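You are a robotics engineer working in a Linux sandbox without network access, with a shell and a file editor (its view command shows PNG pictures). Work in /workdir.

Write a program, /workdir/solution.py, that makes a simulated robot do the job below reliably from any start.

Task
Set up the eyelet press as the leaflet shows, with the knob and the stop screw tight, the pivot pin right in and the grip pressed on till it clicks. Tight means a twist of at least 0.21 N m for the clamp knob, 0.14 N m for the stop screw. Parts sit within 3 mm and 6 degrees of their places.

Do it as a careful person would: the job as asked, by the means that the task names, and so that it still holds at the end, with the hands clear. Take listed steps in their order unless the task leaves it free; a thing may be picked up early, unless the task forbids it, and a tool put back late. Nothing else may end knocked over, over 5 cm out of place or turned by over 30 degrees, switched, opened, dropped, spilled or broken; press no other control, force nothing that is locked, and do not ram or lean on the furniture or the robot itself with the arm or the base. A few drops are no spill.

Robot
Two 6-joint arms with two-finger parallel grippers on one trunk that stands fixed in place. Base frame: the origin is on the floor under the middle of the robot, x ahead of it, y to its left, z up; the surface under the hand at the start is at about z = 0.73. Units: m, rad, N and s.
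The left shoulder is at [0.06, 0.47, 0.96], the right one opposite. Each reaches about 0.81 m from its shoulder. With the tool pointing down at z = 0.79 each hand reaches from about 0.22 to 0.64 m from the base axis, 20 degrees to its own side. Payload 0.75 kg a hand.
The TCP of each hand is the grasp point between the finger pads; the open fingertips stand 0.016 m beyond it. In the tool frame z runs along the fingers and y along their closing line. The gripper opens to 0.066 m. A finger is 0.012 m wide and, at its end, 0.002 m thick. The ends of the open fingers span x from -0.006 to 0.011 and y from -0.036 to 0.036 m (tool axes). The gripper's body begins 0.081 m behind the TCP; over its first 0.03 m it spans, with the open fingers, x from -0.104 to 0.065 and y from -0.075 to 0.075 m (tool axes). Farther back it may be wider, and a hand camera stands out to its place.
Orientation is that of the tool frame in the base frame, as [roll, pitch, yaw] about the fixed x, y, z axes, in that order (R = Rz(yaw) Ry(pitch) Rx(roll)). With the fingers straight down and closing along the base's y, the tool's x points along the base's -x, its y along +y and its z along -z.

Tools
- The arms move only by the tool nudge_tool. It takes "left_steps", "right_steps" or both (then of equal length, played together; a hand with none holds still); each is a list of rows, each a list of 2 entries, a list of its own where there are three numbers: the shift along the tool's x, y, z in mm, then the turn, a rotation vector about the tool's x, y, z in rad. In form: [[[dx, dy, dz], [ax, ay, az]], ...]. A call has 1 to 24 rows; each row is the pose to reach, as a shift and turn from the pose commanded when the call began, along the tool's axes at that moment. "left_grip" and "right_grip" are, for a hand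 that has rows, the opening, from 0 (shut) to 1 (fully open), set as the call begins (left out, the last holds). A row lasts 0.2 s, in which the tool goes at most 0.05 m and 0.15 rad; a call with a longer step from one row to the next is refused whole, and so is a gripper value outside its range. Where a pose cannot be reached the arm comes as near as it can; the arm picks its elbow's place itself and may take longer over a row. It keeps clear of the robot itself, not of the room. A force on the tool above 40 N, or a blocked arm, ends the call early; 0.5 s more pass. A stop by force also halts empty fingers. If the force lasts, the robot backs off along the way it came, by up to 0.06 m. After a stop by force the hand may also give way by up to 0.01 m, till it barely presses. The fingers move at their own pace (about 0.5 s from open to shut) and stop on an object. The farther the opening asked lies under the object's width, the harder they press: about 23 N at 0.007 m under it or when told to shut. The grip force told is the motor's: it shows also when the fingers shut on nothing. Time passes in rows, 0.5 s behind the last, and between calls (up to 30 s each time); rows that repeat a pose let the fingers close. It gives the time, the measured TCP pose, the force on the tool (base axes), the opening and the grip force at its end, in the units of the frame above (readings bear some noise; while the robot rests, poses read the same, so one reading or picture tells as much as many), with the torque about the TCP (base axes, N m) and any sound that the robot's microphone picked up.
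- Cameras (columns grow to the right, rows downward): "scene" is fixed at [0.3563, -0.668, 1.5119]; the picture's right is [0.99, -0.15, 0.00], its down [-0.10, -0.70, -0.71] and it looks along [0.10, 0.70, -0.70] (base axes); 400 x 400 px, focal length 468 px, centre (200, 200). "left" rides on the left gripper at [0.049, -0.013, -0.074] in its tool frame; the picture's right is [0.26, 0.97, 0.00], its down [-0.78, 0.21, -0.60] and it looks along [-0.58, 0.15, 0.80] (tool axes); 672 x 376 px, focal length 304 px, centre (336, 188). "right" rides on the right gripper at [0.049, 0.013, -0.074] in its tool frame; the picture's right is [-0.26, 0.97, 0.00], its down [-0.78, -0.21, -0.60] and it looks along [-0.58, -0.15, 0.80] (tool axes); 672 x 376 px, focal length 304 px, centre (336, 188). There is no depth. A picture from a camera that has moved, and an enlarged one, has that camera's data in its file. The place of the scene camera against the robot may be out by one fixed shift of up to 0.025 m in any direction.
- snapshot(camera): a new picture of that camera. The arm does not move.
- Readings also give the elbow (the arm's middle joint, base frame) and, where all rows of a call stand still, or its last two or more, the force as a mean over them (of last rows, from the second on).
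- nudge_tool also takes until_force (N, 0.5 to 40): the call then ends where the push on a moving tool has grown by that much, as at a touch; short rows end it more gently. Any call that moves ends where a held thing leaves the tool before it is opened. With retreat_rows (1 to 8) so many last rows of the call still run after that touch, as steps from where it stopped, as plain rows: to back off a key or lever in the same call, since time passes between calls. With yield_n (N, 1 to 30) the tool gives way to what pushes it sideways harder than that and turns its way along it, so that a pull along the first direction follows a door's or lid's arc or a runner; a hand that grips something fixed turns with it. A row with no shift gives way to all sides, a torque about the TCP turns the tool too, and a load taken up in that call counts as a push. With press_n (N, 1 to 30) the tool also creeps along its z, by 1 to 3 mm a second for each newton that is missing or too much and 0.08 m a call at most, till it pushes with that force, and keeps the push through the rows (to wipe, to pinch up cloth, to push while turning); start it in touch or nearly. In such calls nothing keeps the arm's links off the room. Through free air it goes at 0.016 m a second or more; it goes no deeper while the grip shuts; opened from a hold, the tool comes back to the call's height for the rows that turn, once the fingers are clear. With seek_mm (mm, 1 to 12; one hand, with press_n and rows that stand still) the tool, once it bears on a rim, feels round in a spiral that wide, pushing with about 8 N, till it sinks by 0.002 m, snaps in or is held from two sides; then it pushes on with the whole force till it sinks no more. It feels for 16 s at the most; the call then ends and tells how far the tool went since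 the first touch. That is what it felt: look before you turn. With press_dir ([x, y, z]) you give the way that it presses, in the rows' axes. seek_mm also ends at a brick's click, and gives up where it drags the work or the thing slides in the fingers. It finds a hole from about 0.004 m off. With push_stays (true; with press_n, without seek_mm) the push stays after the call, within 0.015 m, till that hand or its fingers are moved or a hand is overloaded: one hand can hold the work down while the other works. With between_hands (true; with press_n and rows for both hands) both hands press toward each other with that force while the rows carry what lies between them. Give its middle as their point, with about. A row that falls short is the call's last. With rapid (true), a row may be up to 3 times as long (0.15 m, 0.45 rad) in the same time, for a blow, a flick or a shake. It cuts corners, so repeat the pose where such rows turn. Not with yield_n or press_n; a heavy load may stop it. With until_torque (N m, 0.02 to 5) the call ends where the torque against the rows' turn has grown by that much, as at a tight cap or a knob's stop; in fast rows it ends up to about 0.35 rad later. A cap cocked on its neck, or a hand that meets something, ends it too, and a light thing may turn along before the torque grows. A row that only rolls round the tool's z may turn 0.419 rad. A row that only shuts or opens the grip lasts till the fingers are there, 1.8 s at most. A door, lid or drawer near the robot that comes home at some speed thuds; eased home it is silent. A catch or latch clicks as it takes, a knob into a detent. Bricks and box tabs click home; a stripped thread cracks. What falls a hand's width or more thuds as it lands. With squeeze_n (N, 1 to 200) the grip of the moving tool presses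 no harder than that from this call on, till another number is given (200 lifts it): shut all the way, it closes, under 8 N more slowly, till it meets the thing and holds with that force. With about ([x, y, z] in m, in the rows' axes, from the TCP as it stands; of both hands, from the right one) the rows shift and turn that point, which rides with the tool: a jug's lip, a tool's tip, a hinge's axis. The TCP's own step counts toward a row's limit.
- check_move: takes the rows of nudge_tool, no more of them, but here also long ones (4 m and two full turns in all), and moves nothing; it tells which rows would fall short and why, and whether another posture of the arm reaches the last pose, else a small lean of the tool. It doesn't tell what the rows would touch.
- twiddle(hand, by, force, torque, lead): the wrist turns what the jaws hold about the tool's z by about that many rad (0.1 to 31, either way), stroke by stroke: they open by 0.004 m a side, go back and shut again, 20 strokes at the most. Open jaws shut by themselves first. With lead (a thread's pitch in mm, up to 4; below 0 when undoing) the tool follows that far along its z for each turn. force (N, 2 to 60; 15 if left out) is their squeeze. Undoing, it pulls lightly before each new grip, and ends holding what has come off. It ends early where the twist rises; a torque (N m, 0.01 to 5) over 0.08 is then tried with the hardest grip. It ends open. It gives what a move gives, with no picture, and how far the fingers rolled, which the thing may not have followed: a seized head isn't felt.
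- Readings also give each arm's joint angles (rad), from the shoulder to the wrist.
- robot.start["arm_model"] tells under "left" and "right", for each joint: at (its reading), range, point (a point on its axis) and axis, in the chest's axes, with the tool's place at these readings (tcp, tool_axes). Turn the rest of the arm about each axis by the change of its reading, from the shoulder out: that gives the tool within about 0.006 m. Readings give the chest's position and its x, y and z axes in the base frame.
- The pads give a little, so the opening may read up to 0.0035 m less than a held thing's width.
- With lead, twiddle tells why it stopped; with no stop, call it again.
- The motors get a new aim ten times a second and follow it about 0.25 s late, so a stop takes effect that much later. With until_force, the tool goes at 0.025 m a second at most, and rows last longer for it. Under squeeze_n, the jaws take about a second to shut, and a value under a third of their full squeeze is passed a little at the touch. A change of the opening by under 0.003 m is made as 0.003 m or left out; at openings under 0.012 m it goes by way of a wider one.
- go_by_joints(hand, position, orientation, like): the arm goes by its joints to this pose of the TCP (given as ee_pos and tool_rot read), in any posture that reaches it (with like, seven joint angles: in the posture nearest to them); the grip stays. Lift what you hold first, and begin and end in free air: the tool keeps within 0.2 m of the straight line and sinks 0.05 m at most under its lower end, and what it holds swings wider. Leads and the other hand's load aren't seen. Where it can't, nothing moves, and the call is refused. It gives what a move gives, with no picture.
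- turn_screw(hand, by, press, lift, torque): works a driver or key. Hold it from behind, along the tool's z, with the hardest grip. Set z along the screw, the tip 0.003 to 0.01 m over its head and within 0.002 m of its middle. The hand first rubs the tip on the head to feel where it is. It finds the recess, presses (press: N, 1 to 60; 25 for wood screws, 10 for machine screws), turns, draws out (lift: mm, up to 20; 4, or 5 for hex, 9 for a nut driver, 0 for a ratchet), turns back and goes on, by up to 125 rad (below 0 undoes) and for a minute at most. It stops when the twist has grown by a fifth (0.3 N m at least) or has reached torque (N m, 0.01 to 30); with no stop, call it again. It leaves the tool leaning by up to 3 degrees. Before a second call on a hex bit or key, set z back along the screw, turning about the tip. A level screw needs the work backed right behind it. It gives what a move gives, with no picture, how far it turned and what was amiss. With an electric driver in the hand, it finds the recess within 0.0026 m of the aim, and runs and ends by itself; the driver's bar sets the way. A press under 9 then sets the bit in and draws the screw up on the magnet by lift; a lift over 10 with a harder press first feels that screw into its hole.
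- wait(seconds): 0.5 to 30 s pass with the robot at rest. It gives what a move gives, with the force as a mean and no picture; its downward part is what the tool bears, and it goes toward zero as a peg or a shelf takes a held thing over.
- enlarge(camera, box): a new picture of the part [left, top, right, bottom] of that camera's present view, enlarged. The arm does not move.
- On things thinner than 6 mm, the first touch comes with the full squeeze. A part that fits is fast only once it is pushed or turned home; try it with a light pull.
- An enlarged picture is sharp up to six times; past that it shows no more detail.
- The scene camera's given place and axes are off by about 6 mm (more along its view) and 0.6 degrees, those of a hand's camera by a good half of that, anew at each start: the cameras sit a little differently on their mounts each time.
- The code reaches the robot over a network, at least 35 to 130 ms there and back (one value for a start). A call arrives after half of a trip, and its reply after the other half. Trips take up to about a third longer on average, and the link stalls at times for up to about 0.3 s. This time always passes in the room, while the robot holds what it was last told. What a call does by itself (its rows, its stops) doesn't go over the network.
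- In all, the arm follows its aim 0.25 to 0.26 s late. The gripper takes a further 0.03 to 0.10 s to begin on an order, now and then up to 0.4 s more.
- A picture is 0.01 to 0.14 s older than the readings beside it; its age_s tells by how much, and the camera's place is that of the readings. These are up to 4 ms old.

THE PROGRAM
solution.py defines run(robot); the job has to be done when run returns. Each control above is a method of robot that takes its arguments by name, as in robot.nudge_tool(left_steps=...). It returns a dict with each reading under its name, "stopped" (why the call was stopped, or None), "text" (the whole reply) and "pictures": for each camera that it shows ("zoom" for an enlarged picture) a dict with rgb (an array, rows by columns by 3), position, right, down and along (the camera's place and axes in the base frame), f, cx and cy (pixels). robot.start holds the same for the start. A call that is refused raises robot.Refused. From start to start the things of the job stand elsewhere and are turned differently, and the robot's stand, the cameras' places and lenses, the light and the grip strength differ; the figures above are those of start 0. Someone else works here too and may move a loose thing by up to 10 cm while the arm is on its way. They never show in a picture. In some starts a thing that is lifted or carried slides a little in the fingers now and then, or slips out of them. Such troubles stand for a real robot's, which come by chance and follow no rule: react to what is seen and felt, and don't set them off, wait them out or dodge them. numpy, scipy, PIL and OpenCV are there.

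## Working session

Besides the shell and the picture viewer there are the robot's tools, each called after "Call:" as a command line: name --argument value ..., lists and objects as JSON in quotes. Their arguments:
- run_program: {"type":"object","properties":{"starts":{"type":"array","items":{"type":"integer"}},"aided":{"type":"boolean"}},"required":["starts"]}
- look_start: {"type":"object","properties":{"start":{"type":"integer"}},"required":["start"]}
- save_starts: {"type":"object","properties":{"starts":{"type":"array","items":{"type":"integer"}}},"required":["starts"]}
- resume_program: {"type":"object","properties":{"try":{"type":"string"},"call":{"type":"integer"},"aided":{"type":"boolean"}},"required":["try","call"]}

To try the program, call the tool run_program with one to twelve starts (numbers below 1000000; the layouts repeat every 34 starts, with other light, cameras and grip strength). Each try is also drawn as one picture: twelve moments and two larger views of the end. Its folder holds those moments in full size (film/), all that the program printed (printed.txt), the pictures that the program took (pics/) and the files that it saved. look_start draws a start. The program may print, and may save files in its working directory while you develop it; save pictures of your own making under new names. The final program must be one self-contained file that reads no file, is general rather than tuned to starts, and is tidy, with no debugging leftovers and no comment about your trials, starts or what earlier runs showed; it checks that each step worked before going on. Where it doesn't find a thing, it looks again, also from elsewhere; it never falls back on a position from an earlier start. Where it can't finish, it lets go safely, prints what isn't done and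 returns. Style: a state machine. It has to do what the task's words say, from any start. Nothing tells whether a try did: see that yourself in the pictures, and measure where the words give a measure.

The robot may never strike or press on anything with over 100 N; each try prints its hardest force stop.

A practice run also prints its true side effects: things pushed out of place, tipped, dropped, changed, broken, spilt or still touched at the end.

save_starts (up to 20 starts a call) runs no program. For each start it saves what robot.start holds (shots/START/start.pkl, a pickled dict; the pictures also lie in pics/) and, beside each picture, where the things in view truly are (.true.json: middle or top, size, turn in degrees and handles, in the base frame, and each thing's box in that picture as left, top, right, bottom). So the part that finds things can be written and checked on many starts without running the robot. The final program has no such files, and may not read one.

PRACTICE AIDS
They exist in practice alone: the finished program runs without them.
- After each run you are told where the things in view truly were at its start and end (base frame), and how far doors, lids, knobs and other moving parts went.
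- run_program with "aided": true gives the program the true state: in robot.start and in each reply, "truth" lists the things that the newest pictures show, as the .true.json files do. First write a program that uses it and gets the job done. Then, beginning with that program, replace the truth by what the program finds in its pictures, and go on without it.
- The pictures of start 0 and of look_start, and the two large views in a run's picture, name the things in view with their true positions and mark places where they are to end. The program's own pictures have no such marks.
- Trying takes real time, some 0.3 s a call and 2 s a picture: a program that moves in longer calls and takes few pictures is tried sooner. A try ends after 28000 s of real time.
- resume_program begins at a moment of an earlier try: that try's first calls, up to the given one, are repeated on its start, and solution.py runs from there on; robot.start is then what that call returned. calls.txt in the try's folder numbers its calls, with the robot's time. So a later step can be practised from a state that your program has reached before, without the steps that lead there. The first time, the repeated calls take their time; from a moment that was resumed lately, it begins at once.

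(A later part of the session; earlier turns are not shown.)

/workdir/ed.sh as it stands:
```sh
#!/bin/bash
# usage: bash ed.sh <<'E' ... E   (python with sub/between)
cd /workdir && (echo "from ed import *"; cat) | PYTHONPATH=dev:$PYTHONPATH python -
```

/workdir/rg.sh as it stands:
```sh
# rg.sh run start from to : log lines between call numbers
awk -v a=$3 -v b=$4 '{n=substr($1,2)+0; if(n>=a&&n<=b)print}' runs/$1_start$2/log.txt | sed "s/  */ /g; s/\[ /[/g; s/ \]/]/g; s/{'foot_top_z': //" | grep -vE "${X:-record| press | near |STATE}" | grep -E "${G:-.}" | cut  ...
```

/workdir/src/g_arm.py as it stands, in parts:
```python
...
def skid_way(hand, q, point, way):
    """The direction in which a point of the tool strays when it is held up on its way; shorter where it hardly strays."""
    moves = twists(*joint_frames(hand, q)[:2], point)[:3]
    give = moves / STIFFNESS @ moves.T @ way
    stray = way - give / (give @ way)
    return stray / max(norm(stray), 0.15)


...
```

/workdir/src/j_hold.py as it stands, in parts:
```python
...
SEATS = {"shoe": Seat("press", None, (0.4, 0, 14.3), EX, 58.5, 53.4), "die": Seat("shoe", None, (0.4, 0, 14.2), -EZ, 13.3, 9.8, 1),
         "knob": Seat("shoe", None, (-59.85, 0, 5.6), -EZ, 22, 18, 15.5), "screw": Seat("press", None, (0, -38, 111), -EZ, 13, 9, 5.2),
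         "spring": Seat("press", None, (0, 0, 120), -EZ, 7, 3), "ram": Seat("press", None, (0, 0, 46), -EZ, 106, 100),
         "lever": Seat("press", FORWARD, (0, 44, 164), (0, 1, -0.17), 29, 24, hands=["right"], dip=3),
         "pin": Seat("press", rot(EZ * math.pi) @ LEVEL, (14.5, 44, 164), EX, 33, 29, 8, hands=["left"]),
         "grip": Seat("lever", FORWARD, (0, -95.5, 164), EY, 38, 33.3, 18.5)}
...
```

```bash
cd /workdir; bash ed.sh <<'E'
sub('l_','''        name = self.held[stance.hand][0]
        seat, frame = SEATS[name], self.frame(name)
        P = seat.offered''','''        arm, name = self.arms[stance.hand], self.held[stance.hand][0]
        seat, frame = SEATS[name], self.frame(name)
        P = seat.offered''')
sub('l_','skid_way(stance.hand, stance.q,','skid_way(stance.hand, arm.q,')
sub('l_','P, stance.T), self.arms[stance.hand].drift - skid)','P, stance.T), arm.drift - skid)')
E
n=$(grep -m1 "inserting die" runs/049_start34/log.txt | tr -d '[]' | cut -d' ' -f1); G="step|drift" W=75 bash rg.sh 049 34 $n $((n+85))
```

```text
[195] drift [0.43 -1.11 0.68] off [-0.86 1.65 0.]
[199] step 5.3 0 10.1 [1.89 -0.19 -0.]
[200] step 5.3 4 9.99 [2.42 0.13 -0.]
[202] drift [0.24 -0.97 1.02] off [3.9 -0.85 0.]
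[206] step 5.3 0 9.65 [-0.25 0.24 0.]
[207] step 5.3 4 9.43 [0.2 0.5 0.]
[209] drift [0.36 -0.95 0.88] off [-1.06 0.93 0.]
[213] step 5.3 0 9.12 [-0.54 0.09 0.]
[214] step 5.3 4 8.94 [-0. 0.23 0.]
[216] drift [0.27 -0.86 1.02] off [-0.96 0.58 0.]
[219] step 5.3 0 9.85 [1.2 0.54 -0.]
[220] step 5.3 4 9.59 [1.8 0.79 -0.]
[222] drift [0.23 -1.3 0.99] off [3.63 1.85 0.]
[226] step 5.3 0 9.34 [0.15 0.21 0.]
[227] step 5.3 4 8.9 [0.88 0.5 -0.]
[229] drift [-0.25 -1.13 0.94] off [0.37 0.94 0.]
[232] step 5.3 0 9.8 [1.31 0.39 -0.]
[233] step 5.3 4 9.61 [1.82 0.36 -0.]
[235] drift [-0.08 -1.18 1.03] off [4.33 0.57 0.]
[237] step 5.3 0 5.3 [-1.21 -0.51 0.]
[238] step -1 0 1.3 [-0.15 -0.02 0.]
[267] drift [0.09 0.34 0.27] off [-1.06 -0.82 0.]
[271] step 13.5 0 18 [-0.36 -0.98 -0.]
[272] step 13.5 0 18 [-0.36 -0.98 -0.]
```

```bash
cd /workdir && wc -l src/*.py && cat mk.sh && cat dev/strip.py
```

```text
   148 src/a_base.py
   120 src/b_shape.py
   233 src/c_models.py
   228 src/d_vision.py
   180 src/e_plan.py
    88 src/f_calib.py
   192 src/g_arm.py
   209 src/h_find.py
   403 src/i_sight.py
   243 src/j_hold.py
   254 src/k_work.py
   273 src/l_fit.py
   145 src/m_secure.py
   255 src/n_job.py
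  2971 total
#!/bin/bash
cd /workdir && cat src/*.py dev/hooks.py dev/$1.py > solution.py && python -m py_compile solution.py && python -m pyflakes solution.py 2>/dev/null | grep -v "imported but" | head
"""Builds the final solution.py from src/ and lints it."""
import ast,builtins,glob,re,sys,collections
s=''.join(open(f).read() for f in sorted(glob.glob('/workdir/src/*.py')))
s=s.replace('def V(x):\n    return x\n\n\n','')
s=re.sub(r'(?<![\w.])V\((-?[\d.]+)\)',lambda m:m.group(1),s)
s=re.sub(r'^ *(note|show)\(.*\)\n','',s,flags=re.M)
s=open('/workdir/dev/head.txt').read()+s+'\n\ndef run(robot):\n    Job(robot).run()\n'
out=sys.argv[1] if len(sys.argv)>1 else '/workdir/solution.py'
open(out,'w').write(s)
t=ast.parse(s)
top={n.id for b in t.body if not isinstance(b,(ast.FunctionDef,ast.ClassDef)) for n in ast.walk(b) if isinstance(n,ast.Name) and isinstance(n.ctx,ast.Store)}
top|={b.name for b in t.body if isinstance(b,(ast.FunctionDef,ast.ClassDef))}
top|={(a.asname or a.name) for b in t.body if isinstance(b,(ast.Import,ast.ImportFrom)) for a in b.names}
loads={n.id for n in ast.walk(t) if isinstance(n,ast.Name) and isinstance(n.ctx,ast.Load)}
attrs={n.attr for n in ast.walk(t) if isinstance(n,ast.Attribute) and isinstance(n.ctx,ast.Load)}
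print('unused top:',sorted(top-loads-{'run'}))
fns=[b for b in t.body if isinstance(b,ast.FunctionDef)]+[m for b in t.body if isinstance(b,ast.ClassDef) for m in b.body if isinstance(m,ast.FunctionDef)]
print('unused methods:',[m.name for b in t.body if isinstance(b,ast.ClassDef) for m in b.body if isinstance(m,ast.FunctionDef) and m.name not in attrs and m.name[0]!='_'])
print('unused attrs:',sorted({n.attr for n in ast.walk(t) if isinstance(n,ast.Attribute) and isinstance(n.ctx,ast.Store)}-attrs))
for f in fns:
    st={n.id for n in ast.walk(f) if isinstance(n,ast.Name) and isinstance(n.ctx,ast.Store)}|{n.arg for n in ast.walk(f) if isinstance(n,ast.arg)}|{n.name for n in ast.walk(f) if isinstance(n,(ast.FunctionDef,ast.ExceptHandler)) and n is not f and n.name}
    ld={n.id for n in ast.walk(f) if isinstance(n,ast.Name) and isinstance(n.ctx,ast.Load)}
    if st-ld-{'_','self'}: print('unused in',f.name,st-ld-{'_','self'})
    if ld-st-top-set(dir(builtins)): print('UNDEFINED in',f.name,ld-st-top-set(dir(builtins)))
print(s.count('\n'),'lines; long:',[i+1 for i,l in enumerate(s.split('\n')) if len(l)>140])
```

```bash
cd /workdir && ./mk.sh t10 && cat src/l_fit.py
```

```text
# ------------------------------------------------------------------- fitting

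COARSE_TO_FINE = (14, 8, 5, 3, 2, 1.5)
BLOCKED = 0.0028
# From so far above its seat the ram slides down by itself, whereas it would jam if it were drawn out.
GUIDED = 0.065


class Fitter(Handler):
    """Brings parts into their seats."""

    def __init__(self, robot):
        super().__init__(robot)
        self.drift_doubt, self.at_seat, self.watched, self.stances = np.eye(3), None, None, {}

    def target(self, stance, distance):
        """The tool's pose that holds the part so far before its seat.

        A part that meets a rim skids the way that the arm gives, so it is aimed a little to the other side of its hole.
        """
        arm, name = self.arms[stance.hand], self.held[stance.hand][0]
        seat, frame = SEATS[name], self.frame(name)
        P = seat.offered(frame, distance)
        skid = skid_way(stance.hand, arm.q, P[:3, 3], frame[:3, :3] @ seat.way) * 0.0008 * (distance > seat.rim - 0.0046)
        return shifted(self.carried(stance.hand, P, stance.T), arm.drift - skid)

    def misfit(self, hand):
        """How far the held part is from its seat: along its way in, and across it."""
        name, G = self.held[hand]
        frame, seat = self.frame(name), SEATS[name]
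        way, place = frame[:3, :3] @ seat.way, shifted(frame @ seat.T, self.arms[hand].drift)
        d = gap(matched(name, self.arms[hand].tool() @ G, place), place)[0]
        return d @ way, d - way * (d @ way)

    def fit_near(self, eye, view, name, T, point):
        """Fits a thing whose turn is known well in an enlarged picture; gives a point's shift and its covariance."""
        shape, prior, others = SHAPES[name], pinned(spread(0.0015, 0.006), T, point), self.screens(eye, [name])
        fit = max((fit_edges(shape, T, [view], prior, others, widths) for widths in (COARSE_TO_FINE, COARSE_TO_FINE[2:])), key=merit)
        if merit(fit) < 0.62:
            swung = slid(view.crop(point, 0.06, 2500), shape, T, 18, others)[1]
            again = fit_edges(shape, shifted(T, apply(swung @ inv(T), point) - point), [view], prior, others, COARSE_TO_FINE[1:])
            fit = again if merit(again) > max(merit(fit) + 0.1, 0.55) else fit
        ray = point - view.T[:3, 3]
        cover = fit.doubt(point, 0.006) + np.outer(ray, ray) * 0.01 ** 2 + np.eye(3) * 0.0001 ** 2
        shift = apply(fit.T @ inv(T), point) - point
        note("  near", eye, name, merit(fit), fit.count, shift @ self.calibration.press[:3, :3] / MM, np.sqrt(np.diag(cover)) / MM)
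        show("near_" + name, view, [(shape, fit.T)], others)
        return (shift, cover) if merit(fit) > 0.4 and view.inside(view.project(point)[0]) else (np.zeros(3), np.eye(3))

    def gauge_lever(self, hand, view):
        """Finds in a side view how far the lever sticks out of the fingers, which that hand's own camera cannot tell."""
        tool, others = self.arms[hand].tool(), self.screens(OTHER[hand], ["lever"])
        T = tool @ self.held[hand][1]
        fits = [fit_edges(SHAPES["lever"], shifted(T, T[:3, 2] * d * MM), [view], spread(0.002, 0.01), others, (6, 4, 2.5, 1.5), most=300)
                for d in range(-21, 22, 3)]
        fit = max(fits, key=lambda f: merit(f) - 3 * norm(gap(T, f.T)[0]))
        note("gauge", merit(fit), fit.count, gap(T, fit.T)[0] @ T[:3, :3] / MM, np.round([merit(f) for f in fits], 2))
        show("gauge", view, [(SHAPES["lever"], fit.T)], others)
        if merit(fit) > 0.5:
            self.held[hand] = ("lever", inv(tool) @ shifted(T, T[:3, 2] * (gap(T, fit.T)[0] @ T[:3, 2])))

    def gauge_tilt(self, hand, view):
        """Finds in a side view how far a part has swung between the fingers, which its own camera misses if it sees it end on."""
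        tool, (name, G) = self.arms[hand].tool(), self.held[hand]
        shape, others, pinch = SHAPES[name], self.screens(OTHER[hand], [name]), apply(tool, PINCH)
        starts = [turned(tool @ G, tool[:3, 1] * a * DEG, pinch) for a in sorted(range(-36, 37, 6), key=abs)]
        prior = spread(0.0015, (0.01, 0.06, 0.01), tool[:3, :3])
        fits = [fit_edges(shape, T, [view], pinned(prior, T, pinch), others, (5, 3, 2, 1.5), most=300) for T in starts]
        fit = max(fits, key=merit)
        angle = swing((tool @ G)[:3, 2], fit.T[:3, 2]) @ tool[:3, 1]
        note("gauge tilt", merit(fit), merit(fits[0]), fit.count, angle / DEG)
        show("gauge", view, [(shape, fit.T)], others)
        if merit(fit) > 0.6 and abs(angle) > 8 * DEG:
            self.held[hand] = (name, turned(G, EY * angle, PINCH))
            self.check_held(hand)

    def gauge_swing(self, eye, view):
        """Finds in a view from above how the lever is turned within its play on the pin, where a touch may have moved it."""
        T, others = self.things["lever"], self.screens(eye, ["lever"])
        starts = [turned(T, EZ * a * DEG, T[:3, 3]) for a in np.linspace(-5, 5, 21)]
        prior = spread(0.0003, (0.002, 0.002, 0.01))
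        fits = [fit_edges(SHAPES["lever"], S, [view], pinned(prior, S, T[:3, 3]), others, (4, 2.5, 1.5), most=300) for S in starts]
        fit = max(fits, key=lambda f: merit(f) - norm(gap(T, f.T)[1]))
        note("gauge swing", merit(fit), fit.count, gap(T, fit.T)[1] / DEG, np.round([merit(f) for f in fits], 2))
        if merit(fit) > 0.58:
            self.things["lever"] = fit.T

    def sight_seat(self, hand, eye):
        """Sees a held part and its seat in one picture, and so learns how far the arm's readings drift from the truth."""
        arm, (name, G) = self.arms[hand], self.held[hand]
        seat, frame = SEATS[name], self.frame(name)
        mouth, centre = seat.before(frame, seat.rim)[:3, 3], middle(name, arm.tool() @ G)
        view = self.look(eye, (mouth + centre) / 2, max(0.036, norm(mouth - centre) / 2 + 0.02))
        if eye == hand:
            self.check_held(hand, view)
        elif not self.sight_press(eye, [self.look(eye), view]):
            return
        elif name == "lever":
            self.gauge_lever(hand, view.crop(mouth, 0.045, 2500))
        elif name in TWISTS:
            self.gauge_tilt(hand, view.crop(centre, 0.045, 3000))
        if name == "grip" and abs(unit(mouth - view.T[:3, 3]) @ frame[:3, 0]) < 0.7:
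            self.gauge_swing(eye, view.crop(mouth, 0.06, 2500))
        T = arm.tool() @ self.held[hand][1]
        host, host_doubt = self.fit_near(eye, view, seat.host, self.things.get(seat.host, self.calibration.press), mouth)
        part, part_doubt = self.fit_near(eye, view, name, T, matched(name, T, frame @ seat.T)[:3, 3])
        news, noise = host - part - arm.drift, host_doubt + part_doubt
        doubt = self.drift_doubt * max(1, news @ np.linalg.solve(self.drift_doubt + noise, news) / 3)
        gain = doubt @ np.linalg.inv(doubt + noise)
        arm.drift, self.drift_doubt = arm.drift + gain @ news, doubt - gain @ doubt + np.eye(3) * 0.0002 ** 2
        note("drift", arm.drift @ frame[:3, :3] / MM, "off", -self.misfit(hand)[1] @ frame[:3, :3] / MM)

    def broadside(self, hand, name, point):
        """The side from which a hand can well look across a part's way in."""
        side = unit((SHOULDER[hand] - point) * (1, 1, 0)) + 0.65 * EZ
        way = self.frame(name)[:3, :3] @ SEATS[name].way * (1, 1, 0)
        return side - 0.8 * way * (side @ way)

    def watch(self, hand):
        """Brings the other hand's camera to where it sees the held part's way in from another side."""
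        name, other = self.held[hand][0], OTHER[hand]
        mouth = SEATS[name].before(self.frame(name), SEATS[name].entry + 0.004)[:3, 3]
        return other != self.steadying and self.visit(other, mouth, 0.17, self.broadside(other, name, mouth), without=[name], room=0.03)

    def check_room(self, stance):
        """Makes sure that the hand still has room at the seat after the part has swung between its fingers."""
        hand, T = stance.hand, self.target(stance, SEATS[self.held[stance.hand][0]].release)
        q, space = inverse(hand, T), self.spaces(self.held[hand][0])[hand]
        if norm(gap(T, stance.T)[1]) > 4 * DEG and (q is None or space.crowding(q, self.arms[hand].width, -0.0015) == math.inf):
            raise Trouble("the " + self.held[hand][0] + " has shifted in the fingers")

    def line_up(self, stance, attempt):
        """Holds the part right before its seat; later attempts try to either side, where the cameras leave the most doubt."""
        hand, arm, name = stance.hand, self.arms[stance.hand], self.held[stance.hand][0]
        arm.drift, self.drift_doubt = np.zeros(3), np.eye(3) * 0.001 ** 2
        self.sight_seat(hand, hand)
        if self.watched is None and (attempt or name == "lever" or np.trace(self.drift_doubt) > 0.0015 ** 2):
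            self.watched = self.watch(hand)
        if self.watched:
            self.sight_seat(hand, OTHER[hand])
        way = self.frame(name)[:3, :3] @ SEATS[name].way
        across = np.eye(3) - np.outer(way, way)
        sizes, axes = np.linalg.eigh(across @ self.drift_doubt @ across)
        outward = axes[:, -1] * np.sign(axes[:, -1] @ (stance.T[:3, 3] - SHOULDER[hand]))
        arm.drift = arm.drift + outward * (-1) ** (attempt + 1) * math.sqrt(attempt // 2 * sizes[-1] * 0.7)
        arm.drift = arm.drift + across @ self.rng.normal(size=3) * 0.0001 * max(attempt - 3, 0)
        self.check_room(stance)
        arm.settle(self.target(stance, SEATS[name].entry), self.held[hand][1][:3, 3], 0.0009, 3)

    def push(self, stance, distance, force=0.0):
        """Moves the held part toward a place on its way in, leaning on it with a force; tells whether the arm was stopped."""
        arm, name = self.arms[stance.hand], self.held[stance.hand][0]
        way = self.frame(name)[:3, :3] @ SEATS[name].way
        stopped = arm.line(self.target(stance, distance), free=False, pace=0.004, push=way * force)
        along, across = self.misfit(stance.hand)
        note("step", distance / MM, force, along / MM, -across @ self.calibration.press[:3, :3] / MM)
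        self.check_grip(stance.hand)
        if along < distance + BLOCKED:
            arm.drift = arm.drift - 0.3 * across * (1, 1, name != "lever")
        return bool(stopped)

    def advance(self, stance):
        """Moves a lined-up part in by steps, a little harder where it sticks; tells whether it went straight in."""
        arm, name = self.arms[stance.hand], self.held[stance.hand][0]
        last, lined_up = SEATS[name].release - 0.002, arm.drift
        first = max(SEATS[name].rim - 0.0045, last)
        for distance in np.linspace(first, last, math.ceil((first - last) / 0.009) + 1):
            forces = {"spring": (0,), "knob": (0, 1.5), "lever": (0,) if distance == first else (0, 3), "pin": (0, 4, 7)}
            for force in forces.get(name, (0, 4)):
                if self.push(stance, distance, force) or norm(arm.drift - lined_up) > 0.0025:
                    return False
                if self.misfit(stance.hand)[0] < max(distance, last + 0.0017) + BLOCKED:
                    break
            else:
                return False
        return True

    def centre_knob(self, stance):
        """Brings the knob, and the shoe's hole in which it hangs, right over the thread, so that it can drop in by itself.

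        A knob that meets its thread off centre jumps into line and knocks the die out of the shoe.
        """
        hand, arm, press, thread = stance.hand, self.arms[stance.hand], self.calibration.press, SEATS["knob"].T[:3, 3]
        prior, hover = spread((0.003, 0.001, 0.0002), (0.002, 0.002, 0.02), press[:3, :3]), 0.013
        for attempt in range(30):
            views = [self.look(hand, apply(press, (-0.04, 0, 0.02)), 0.055)]
            self.check_held(hand, views[0])
            foot = fit_edges(SHAPES["press"], press, views, spread(0.002, 0.005), self.screens(hand, ["press"]), COARSE_TO_FINE[1:]).T
            shoe = fit_edges(SHAPES["shoe"], foot @ SEATS["shoe"].T, views, prior, self.screens(hand, ["shoe"]), COARSE_TO_FINE[1:])
            hole = (apply(shoe.T, (-0.06, 0, 0)) - apply(foot, thread)) * (1, 1, 0) * (merit(shoe) > 0.4)
            tip = (arm.tool() @ self.held[hand][1])[:3, 3] - apply(foot, thread) - EZ * hover
            note("centre", merit(shoe), hole @ press[:3, :3] / MM, tip @ press[:3, :3] / MM)
            if max(norm(tip[:2]), norm(hole) - 0.0005) < 0.00042 + 0.000015 * attempt:
                return stance
            arm.drift = arm.drift - 0.35 * (tip + hole / 2 * (norm(hole) > 0.0009))
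            T = self.target(stance, hover)
            arm.line(shifted(T, EZ * 0.002), T, free=False, pace=0.004)
        return None

    def catch(self, stance):
        """Gives a screw a short turn in the mouth of its thread; gives the stance after it if a light pull shows that it has caught."""
        hand, space = stance.hand, self.spaces(self.held[stance.hand][0])[stance.hand]
        for angle in (24, 15, 8):
            after = stance.screwed(angle * DEG)
            if after.cost < math.inf:
                after.check(space)
            if after.cost < stance.cost + 4:
                break
        else:
            after.opening, after.back = stance.opening, stance.back
        self.push(after, THREAD - 0.0018)
        height = self.misfit(hand)[0]
        self.push(after, height + 0.0036)
        felt = self.misfit(hand)[0]
        self.check_held(hand)
        seen = self.misfit(hand)[0]
        if seen < THREAD - 0.0025 or min(felt, seen) > height + 0.0014:
            return None
        self.push(after, height)
        return after

    def cradle(self, stance, depth=0.0005):
        """Brings the lever's nose down to the floor between the cheeks and so deep to their back; there its eye lines up with their holes.

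        The nose bears on the floor at the latest when the lever swings between the fingers.
        """
        hand, arm, lead, before = stance.hand, self.arms[stance.hand], np.zeros(3), self.held[stance.hand][1]
        way = self.calibration.press[:3, :3] @ SEATS["lever"].way
        for attempt in range(12):
            self.check_held(hand)
            along, across = self.misfit(hand)
            left = way * along + across + self.calibration.press[:3, 1] * depth
            note("cradle", -left @ self.calibration.press[:3, :3] / MM)
            bears = attempt > 1 and norm(gap(before, self.held[hand][1])[1]) > 2.5 * DEG
            if bears or max(left @ way - depth / 2, abs(left[2])) < 0.0007 + 0.0002 * attempt:
                return stance
            lead += 0.4 * np.clip(left, -0.0015, 0.0015) * bool(attempt)
            with contextlib.suppress(Trouble):
                arm.line(shifted(self.target(stance, 0), lead + self.calibration.press[:3, 1] * depth), free=False, pace=0.004)
        return stance

    def insert(self, stance):
        """Lines a held part up by sight and moves it in, anew whenever it meets the rim; gives the stance in which it ends.

        A screw that does not come out for a new attempt has caught its thread.
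        """
        hand, arm, name = stance.hand, self.arms[stance.hand], self.held[stance.hand][0]
        seat, self.watched, depths = SEATS[name], None, itertools.cycle((0.001, 0.0025, -0.001, 0.004))
        finish = {"knob": self.centre_knob, "screw": self.catch, "lever": self.cradle}.get(name, lambda same: same)
        arm.drift, arm.heard = np.zeros(3), ""
        self.park(OTHER[hand])
        self.travel(hand, inverse(hand, shifted(stance.T, stance.place.exits[-1])))
        self.sight_press(hand, [self.look(hand)])
        self.check_held(hand)
        self.check_room(stance)
        arm.line(self.target(stance, seat.entry))
        self.way_out[hand], self.at_seat = (stance.T, stance.place.exits[0], stance.opening), name
        for attempt in range(10):
            self.line_up(stance, attempt)
            if self.advance(stance) and (after := finish(stance)):
                return after
            along = self.misfit(hand)[0]
            if name == "ram" and along < GUIDED:
                return stance
            arm.line(shifted(arm.tool(), self.frame(name)[:3, :3] @ seat.way * (along - seat.entry)), free=False, pace=0.006)
            if name in TWISTS and self.misfit(hand)[0] < THREAD + 0.0025:
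                self.push(stance, along)
                return stance
            if self.steadying and along < seat.rim - 0.005:
                self.cradle(self.stances["lever"], next(depths))
        raise Trouble("the " + name + " does not go in")
```

```bash
cd /workdir && cat src/m_secure.py src/n_job.py
```

```text
# ------------------------------------------------------ checking and securing

class Finisher(Fitter):
    """Checks parts that are in their seats, and drives them home."""

    def shortfall(self, name):
        """How far a part in its seat still has to go."""
        return (SEATS[name].T[:3, 3] - apply(inv(self.frame(name)), self.things[name][:3, 3])) @ SEATS[name].way

    def sway(self):
        """The shift that would bring the grip to the middle of the lever's sideways play."""
        press = self.calibration.press
        return -press[:3, 0] * middle("grip", inv(press) @ self.things["grip"])[0]

    def fit_seated(self, hand, name, views, least, within=math.inf):
        """Fits a part on the line of its way in; tells whether it is there, straight and within so much of its seat."""
        shape, seat, frame, others = SHAPES[name], SEATS[name], self.frame(name), self.screens(hand, [name])
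        turn = (0.005, 0.005, 0.015) if name == "shoe" else (0.03, 0.03, 0.6 if name in SPINS else 0.03)
        prior = spread(0.0003 if name == "lever" else 0.0008 + 0.004 * np.abs(seat.way), turn, frame[:3, :3])
        rough = [view.crop(middle(name, frame @ seat.T), shape.radius + 0.025, 2200) for view in views[1::2]]
        distances = (0, 0.003, 0.006, 0.009, self.shortfall(name))
        starts = [spun(seat.before(frame, d), a * DEG) for d in distances if d < within for a in SPINS.get(name, (0,))]
        if name == "lever":
            starts = [turned(starts[0], EZ * a * DEG, starts[0][:3, 3]) for a in (0, -2, 2)]
        fits = [(fit_edges(shape, T, rough, prior, others, (4, 3, 2), most=300), T) for T in starts]
        fit, start = max(fits, key=lambda pair: pair[0].support)
        fit = fit_edges(shape, fit.T, views, prior, others, (3, 2, 1.3), start)
        off = gap(frame @ seat.T, fit.T)[0] @ frame[:3, :3]
        astray = max(norm(np.cross(off, seat.way)), off @ seat.way)
        straight = astray < 0.003 and norm(swing(start[:3, 2], fit.T[:3, 2])) < 6 * DEG
        there = merit(fit) > least and straight and -off @ seat.way < within
        note("seated", name, merit(fit), fit.count, off / MM, swing(start[:3, 2], fit.T[:3, 2]) / DEG, colour_share(name, fit.T, views[-1], self.neutral[hand]))
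        show("seated_" + name, views[-1], [(shape, fit.T)], others)
        if there:
            self.things[name] = fit.T
        return there

    def measure(self, name, hand, within):
        """Sees a part and the press in the same pictures, from other sides if need be; tells whether it is in its seat.

        How the lever and its grip are swung shows only from above.
        """
        seat, radius = SEATS[name], SHAPES[name].radius
        place = self.frame(name) @ seat.T
        spot = apply(place, {"shoe": (-0.05, 0, 0.012), "grip": -EZ * 0.01}.get(name, EZ * PINCHES[name][0][0] * MM))
        for eye in [eye for eye in (hand, OTHER[hand], hand) if eye != self.steadying]:
            views = []
            self.park(OTHER[eye])
            for side in [EZ] * (name in ("lever", "grip")) + [self.broadside(eye, name, spot)]:
                if self.visit(eye, spot, 0.18 + radius / 2, side + self.rng.normal(size=3) * 0.1, without=SEATS, room=0.025):
                    pair = [self.look(eye), self.look(eye, middle(name, place), radius + 0.025)]
                    views += pair if self.sight_press(eye, pair) else []
            framed = views and (seat.host == "press" or self.fit_seated(eye, seat.host, views, 0.4))
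            if framed and self.fit_seated(eye, name, views, 0.54, within):
                return True
        return False

    def stroke(self, sweep, height, squeeze):
        """Grips a head, turns it through a sweep, opens and turns back; tells the turns made and the twist felt at their end."""
        hand, arm = sweep[0].hand, self.arms[sweep[0].hand]
        path = arm.postures([shifted(stance.T, EZ * height) for stance in sweep])
        arm.opening = 0
        stopped = arm.follow(path[1:], pace=1, free=False, push=-EZ, squeeze_n=squeeze)
        reached = int(np.argmin([norm(q - arm.angles()) for q in path]))
        twist = (arm.reply[hand + "_torque"] + np.cross(gap(sweep[0].place.P, arm.tool())[0], arm.reply[hand + "_ft_force"]))[2]
        note("stroke", height / MM, reached, len(path) - 1, arm.width / MM, twist, arm.reply[hand + "_torque"][2], arm.reply[hand + "_ft_force"])
        if abs(arm.width - sweep[0].hold.width) > 0.005:
            raise Trouble("the fingers missed the head that they were to turn")
        arm.opening = sweep[0].opening
        arm.follow(path[max(reached - 1, 0)::-1], pace=1, squeeze_n=200)
        return reached / (len(path) - 1) * (len(sweep) - 1) * NOTCH / 360, math.inf if stopped else twist

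    def tighten(self, name):
        """Runs a thread down with a grip that slips before it strips; tells whether the twist grew by as much as is asked."""
        sweep = best_sweep(name, self.calibration.press @ SEATS[name].T, self.spaces(name))
        if not sweep:
            raise Trouble("there is no way to turn the " + name)
        hand, arm, height = sweep[0].hand, self.arms[sweep[0].hand], self.shortfall(name)
        height = THREAD if height > THREAD - 0.002 else height
        T = shifted(sweep[0].T, EZ * height)
        self.park(OTHER[hand])
        self.withdraw(hand)
        arm.opening = sweep[0].opening = sweep[0].hold.width + 0.012
        self.travel(hand, inverse(hand, shifted(T, -T[:3, 2] * 0.04)))
        self.sight_press(hand, [self.look(hand)])
        self.way_out[hand] = (T, -T[:3, 2] * 0.04, arm.opening)
        arm.settle(T, PINCH, 0.001)
        loose, felt = [0.1], 0
        while height > (-0.3 if felt > 1 else -1.5) * PITCH:
            turns, twist = self.stroke(sweep, max(height, 0), 22 if height > PITCH else 30)
            height -= max(turns, 0.05) * PITCH
            if height > PITCH:
                loose.append(twist)
            else:
                felt += twist - np.median(loose) > TWISTS[name]
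            if twist == math.inf and height < 0.3 * PITCH:
                break
        self.withdraw(hand)
        return felt > 0

    def poke(self, name, forces):
        """Presses a part home with shut fingertips, harder and harder; tells whether it clicked."""
        stance = best_poke(name, self.things[name], self.spaces(name))
        if stance is None:
            self.make_room(name)
            return False
        hand, arm, out = stance.hand, self.arms[stance.hand], stance.place.exits[0]
        self.park(OTHER[hand])
        self.withdraw(hand)
        arm.opening = 0
        self.travel(hand, inverse(hand, shifted(stance.T, out)))
        self.way_out[hand] = (stance.T, out, 0)
        arm.settle(shifted(stance.T, unit(out) * 0.003), limit=0.001)
        T, arm.heard = shifted(stance.T, -unit(out) * self.shortfall(name)), ""
        aim = T
        for force in forces:
            stopped = arm.line(aim, free=False, pace=0.003, push=-unit(out) * force)
            stray = gap(arm.tool(), T)[0]
            note("poke", force, -stray @ self.calibration.press[:3, :3] / MM, np.array(arm.reply[hand + "_ft_force"]) @ self.calibration.press[:3, :3])
            if stopped or arm.clicked() or norm(stray) > 0.007:
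                break
            aim = shifted(aim, stray - unit(out) * (stray @ unit(out)))
        arm.relax()
        self.withdraw(hand)
        return arm.clicked()

    def straighten(self):
        """Swings the lever straight by shutting the fingers lightly round the place where the grip belongs."""
        P = shifted(self.things["grip"], self.sway())
        chain = cheapest_chain("grip", [Place(P, [], slant=0.8, goal=goal) for goal in (False, True)], self.spaces("grip"))[1]
        if not chain:
            raise Trouble("there is no way to straighten the lever")
        hand, arm, T, out = chain[0].hand, self.arms[chain[0].hand], chain[0].T, chain[0].back * 0.05
        self.park(OTHER[hand])
        self.withdraw(hand)
        arm.opening = 0.05
        self.travel(hand, inverse(hand, shifted(T, out)))
        self.sight_press(hand, [self.look(hand)])
        self.way_out[hand] = (T, out, arm.opening)
        arm.settle(T, PINCH, (0.0007, 0.002, 0.001))
        note("straighten", self.sway() @ self.calibration.press[:3, :3] / MM, (inv(T) @ arm.tool())[:3, 3] / MM, T[2, 1])
        arm.grip(0, 10)
        self.withdraw(hand)


# ------------------------------------------------------------------- the job

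# The forces with which a part is pushed home while it is held, and afterwards with the fingertips.
PUSHES = {"shoe": (3,), "pin": (4, 7, 10), "grip": (4, 8, 11, 14)}
POKES = {"shoe": (1.5, 3), "pin": (2, 5, 9), "grip": range(4, 35, 3)}
# The part that, once fitted, keeps another from being taken out.
LOCKS = {"shoe": "knob", "die": "ram", "spring": "ram", "ram": "lever"}
PATIENCE = 14


class Job(Finisher):
    """The state machine: each state does one step and gives the state that follows."""

    def __init__(self, robot):
        super().__init__(robot)
        self.part, self.moving, self.hand = "shoe", None, "left"
        self.secured, self.checked, self.unseen, self.unfelt, self.unwanted = set(), set(), set(), set(), set()
        self.calibrated, self.reviewed = False, False
        self.searches, self.pokes, self.troubles = (collections.Counter() for _ in range(3))

    def run(self):
        state = self.calibrating
        while state:
            note("STATE", state.__name__, self.part)
            try:
                state = state()
            except Exception as trouble:
                print("Trouble while fitting the", self.part + ":", str(trouble)[:80])
                note("TROUBLE", trouble, "" if isinstance(trouble, Trouble) else traceback.format_exc())
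                self.troubles[self.part] += 1
                state = self.recovering
            if state and self.troubles[self.part] > PATIENCE:
                state = self.finishing

    def calibrating(self):
        views = []
        for arm in self.arms.values():
            arm.reset()
        for hand in HANDS:
            self.park(OTHER[hand])
            self.find_press(hand)
            self.things = dict.fromkeys(("clutter", "backdrop"), self.calibration.press)
            views += self.calibrate(hand)
        self.things["leaflet"] = leaflet_pose(views, self.calibration.press)
        self.calibrated = True
        return self.choosing

    def missing(self):
        """The things that are to be looked for: all for a while, and the part that is due until it is found."""
        return [name for name in BOARDS[::-1] + tuple(SEATS) if name not in self.things and not self.holder(name)
                and (self.searches[name] < 2 or name in (self.part, MATES.get(self.part)))]

    def choosing(self):
        """Goes through the parts in the leaflet's order, and at the end checks them all once more."""
        due = [name for name in SEATS if name not in self.checked]
        if not due and not self.reviewed:
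            self.checked, self.reviewed = set(), True
            return self.choosing
        if not due:
            return self.finishing
        self.part = "pin" if self.steadying else due[0]
        if self.part in self.placed:
            return self.checking
        if self.missing():
            self.unwanted = set(SEATS)
        self.unwanted = {name for name in self.unwanted if self.holder(name)}
        if self.unwanted:
            return self.unloading
        if self.missing():
            return self.searching
        self.things.pop("clutter", None)
        return self.fetching

    def searching(self):
        """Looks for what is missing; a part that got lost may also have dropped back to where it was, or into its seat."""
        names = self.missing()
        name = names[0]
        names = [name] if name in BOARDS else names
        if name in self.last_seen:
            places = [self.last_seen[name]] + [stance.place.P for part, stance in self.pickups.items() if part == name]
            places += [self.things[board] @ T for part, (board, T) in STOWED.items() if part == name and board in self.things]
            if not any(self.confirm(name, Fit(T)) for T in places[:2]):
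                self.survey(names, middle(name, places[0]), 0.07 * (1 + self.searches[name]))
        else:
            centre = apply(self.calibration.press, (-0.05, -0.25 if name == "rest" else 0.24, 0))
            self.survey(names, centre, 0.17 * (1 + self.searches[name]))
        for sought in names:
            self.searches[sought] = 0 if sought in self.things else self.searches[sought] + 1
        if name in self.things:
            if name in TWISTS and self.way_back(name) is not None and self.things[name][2, 2] > 0.995:
                self.placed.add(name)
            return self.choosing
        self.troubles[self.part] += 2 * (name in (self.part, MATES.get(self.part)))
        if name == self.part != "lever" and name in self.last_seen:
            self.things[name] = self.frame(name) @ SEATS[name].T
            self.placed.add(name)
        raise Trouble("the " + name + " was not found")

    def next_moves(self):
        """The part to handle now and its stances. The pin has to be in hand before the lever goes to its seat."""
        if self.part != "lever":
            return self.plan_past_others(self.part)
        if self.holder("pin"):
            chain = self.plan("pin")
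            return self.plan_past_others("lever") if len(chain) == 1 else ("pin", chain)
        name, chain = self.plan_past_others("lever")
        return self.plan_past_others("pin") if name == "lever" and 0 < len(chain) < 3 else (name, chain)

    def fetching(self):
        """Makes the next move toward holding the part that is due before its seat; a mate that finds no way books its stance first."""
        self.moving, chain = self.next_moves()
        note("PLAN", self.moving, " | ".join("%s c%.1f+%.1f t%.0f" % (s.hand[0], s.cost, s.hold.cost, math.acos(min(1, -s.T[2, 2])) / DEG) for s in chain))
        if not chain:
            self.unwanted, self.booked = set(SEATS), {}
            self.make_room(self.moving)
            if self.moving in MATES:
                self.plan(self.moving)
            raise Trouble("there is no way to handle the " + self.moving)
        self.hand, self.stances[self.moving] = chain[0].hand, chain[0]
        if chain[0].place.seated:
            return self.inserting
        if self.holder(self.moving):
            self.put(chain[0])
        else:
            self.troubles[self.part] += 0.25
            self.take(self.moving, chain[0])
            self.unwanted = set() if chain[-1].place.seated else {self.moving}
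        return self.choosing

    def unloading(self):
        """Lays a held part on a clear spot of the bench, or else puts it back where it was; the ram would roll if it were dropped."""
        self.steadying, self.moving = None, max(self.unwanted)
        hand = self.holder(self.moving)
        self.withdraw(hand)
        for drop in (0,) if self.moving == "ram" else (0, 0.003, 0.008):
            if chain := self.plan(self.moving, aside=True, drop=drop):
                break
        self.check_grip(hand)
        self.put(chain[0] if chain else self.pickups[self.moving])
        return self.choosing

    def inserting(self):
        self.stances[self.part] = self.insert(self.stances[self.part])
        if self.part != "lever":
            return self.releasing
        self.steadying = self.hand
        return self.choosing

    def releasing(self):
        """Pushes the part home, if it is one that is pushed, and lets go of it."""
        arm, stance = self.arms[self.hand], self.stances[self.part]
        for force in PUSHES.get(self.part, ()):
            if arm.clicked() or self.part == "pin" and self.misfit(self.hand)[0] < 0.0008:
                break
            if self.push(stance, 0, force):
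                break
        self.placed.add(self.part)
        self.secured = self.secured | {self.part} if arm.clicked() and self.part == "grip" else self.secured - {self.part}
        self.let_go(stance)
        self.checked -= {"die"} if self.part == "knob" else set()
        return self.choosing

    def checking(self):
        """Looks whether the part sits as it should, and decides what it still needs."""
        name = self.part
        self.unseen.discard(name)
        locked = LOCKS.get(name) in self.placed
        if not self.measure(name, self.hand, 0.0022 if locked else math.inf):
            if locked or name in self.secured - {"shoe", "pin"} or self.reviewed and name == "lever":
                self.checked.add(name)
                self.unseen.add(name)
                return self.choosing
            undone = {name, "pin", "grip"} if name == "lever" else {name}
            self.placed, self.checked = self.placed - undone, self.checked - undone
            self.forget(name)
            raise Trouble("the " + name + " is not in its seat")
        if self.steadying and self.shortfall(name) < 0.014:
            self.part, self.hand, self.steadying = "lever", self.steadying, None
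            return self.releasing
        if name not in self.secured:
            if name in TWISTS:
                return self.tightening
            if name == "grip" or name in POKES and self.shortfall(name) > 0.0007:
                return self.pressing
        if self.shortfall(name) > (0.0014 if name in (*TWISTS, "pin") else 0.0022):
            self.secured.discard(name)
            self.placed -= {name} - set(TWISTS) - set(POKES)
            raise Trouble("the " + name + " is not right in")
        if name == "grip" and norm(self.sway()) > 0.0013 + 0.0003 * self.pokes["lever"] ** 2:
            return self.straightening
        self.checked.add(name)
        if name == "die" and "knob" not in self.placed and self.shortfall("shoe") > 0.0007:
            self.checked.remove("shoe")
            self.secured.discard("shoe")
        return self.choosing

    def tightening(self):
        """Tightens a thread, and once more if the joints' friction hid the twist the first time."""
        if self.tighten(self.part):
            self.unfelt.discard(self.part)
        elif self.part not in self.unfelt:
            self.unfelt.add(self.part)
            return self.checking
        self.secured |= {self.part, SEATS[self.part].host}
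        self.checked -= {"die"} if self.part == "knob" else set()
        return self.checking

    def pressing(self):
        """Presses the part home with the fingertips, harder each time that it has to be done again."""
        self.pokes[self.part] += 1
        if not self.poke(self.part, np.minimum(np.multiply(POKES[self.part], self.pokes[self.part]), 34)) and self.part == "grip":
            raise Trouble("the grip has not clicked")
        self.secured.add(self.part)
        return self.checking

    def straightening(self):
        self.pokes["lever"] += 1
        self.straighten()
        return self.checking

    def recovering(self):
        """Finds out what the hands still hold and gets them clear; the part that gave trouble will be taken up afresh."""
        for hand, (name, _) in list(self.held.items()):
            self.arms[hand].grip(0)
            if self.arms[hand].width < EMPTY:
                self.things[name] = self.arms[hand].tool() @ self.held.pop(hand)[1]
                if name == self.at_seat != "lever":
                    self.placed.add(name)
                else:
                    self.forget(name)
        if self.steadying and not (self.holder("lever") and "pin" in self.placed):
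            self.steadying, self.unwanted = None, set(MATES)
        self.unwanted.add(self.moving)
        self.checked -= {SEATS[self.part].host} - self.secured
        for hand in set(HANDS) - {self.steadying}:
            self.withdraw(hand)
        return self.choosing if self.calibrated else self.calibrating

    def finishing(self):
        """Lays down what the hands still hold, takes them clear of the press and reports."""
        self.steadying = None
        for hand in HANDS * 2:
            try:
                if hand in self.held:
                    self.unwanted = {self.held[hand][0]}
                    self.unloading()
                self.park(hand)
            except Exception as trouble:
                print("The", hand, "hand was held up on its way clear:", trouble)
                self.held.pop(hand, None)
                self.arms[hand].opening = OPEN
        due = [name for name in SEATS if name not in self.checked - self.unseen - self.unfelt]
        print("Not fitted, or not confirmed: " + ", ".join(due) if due else "The press is set up.")
```

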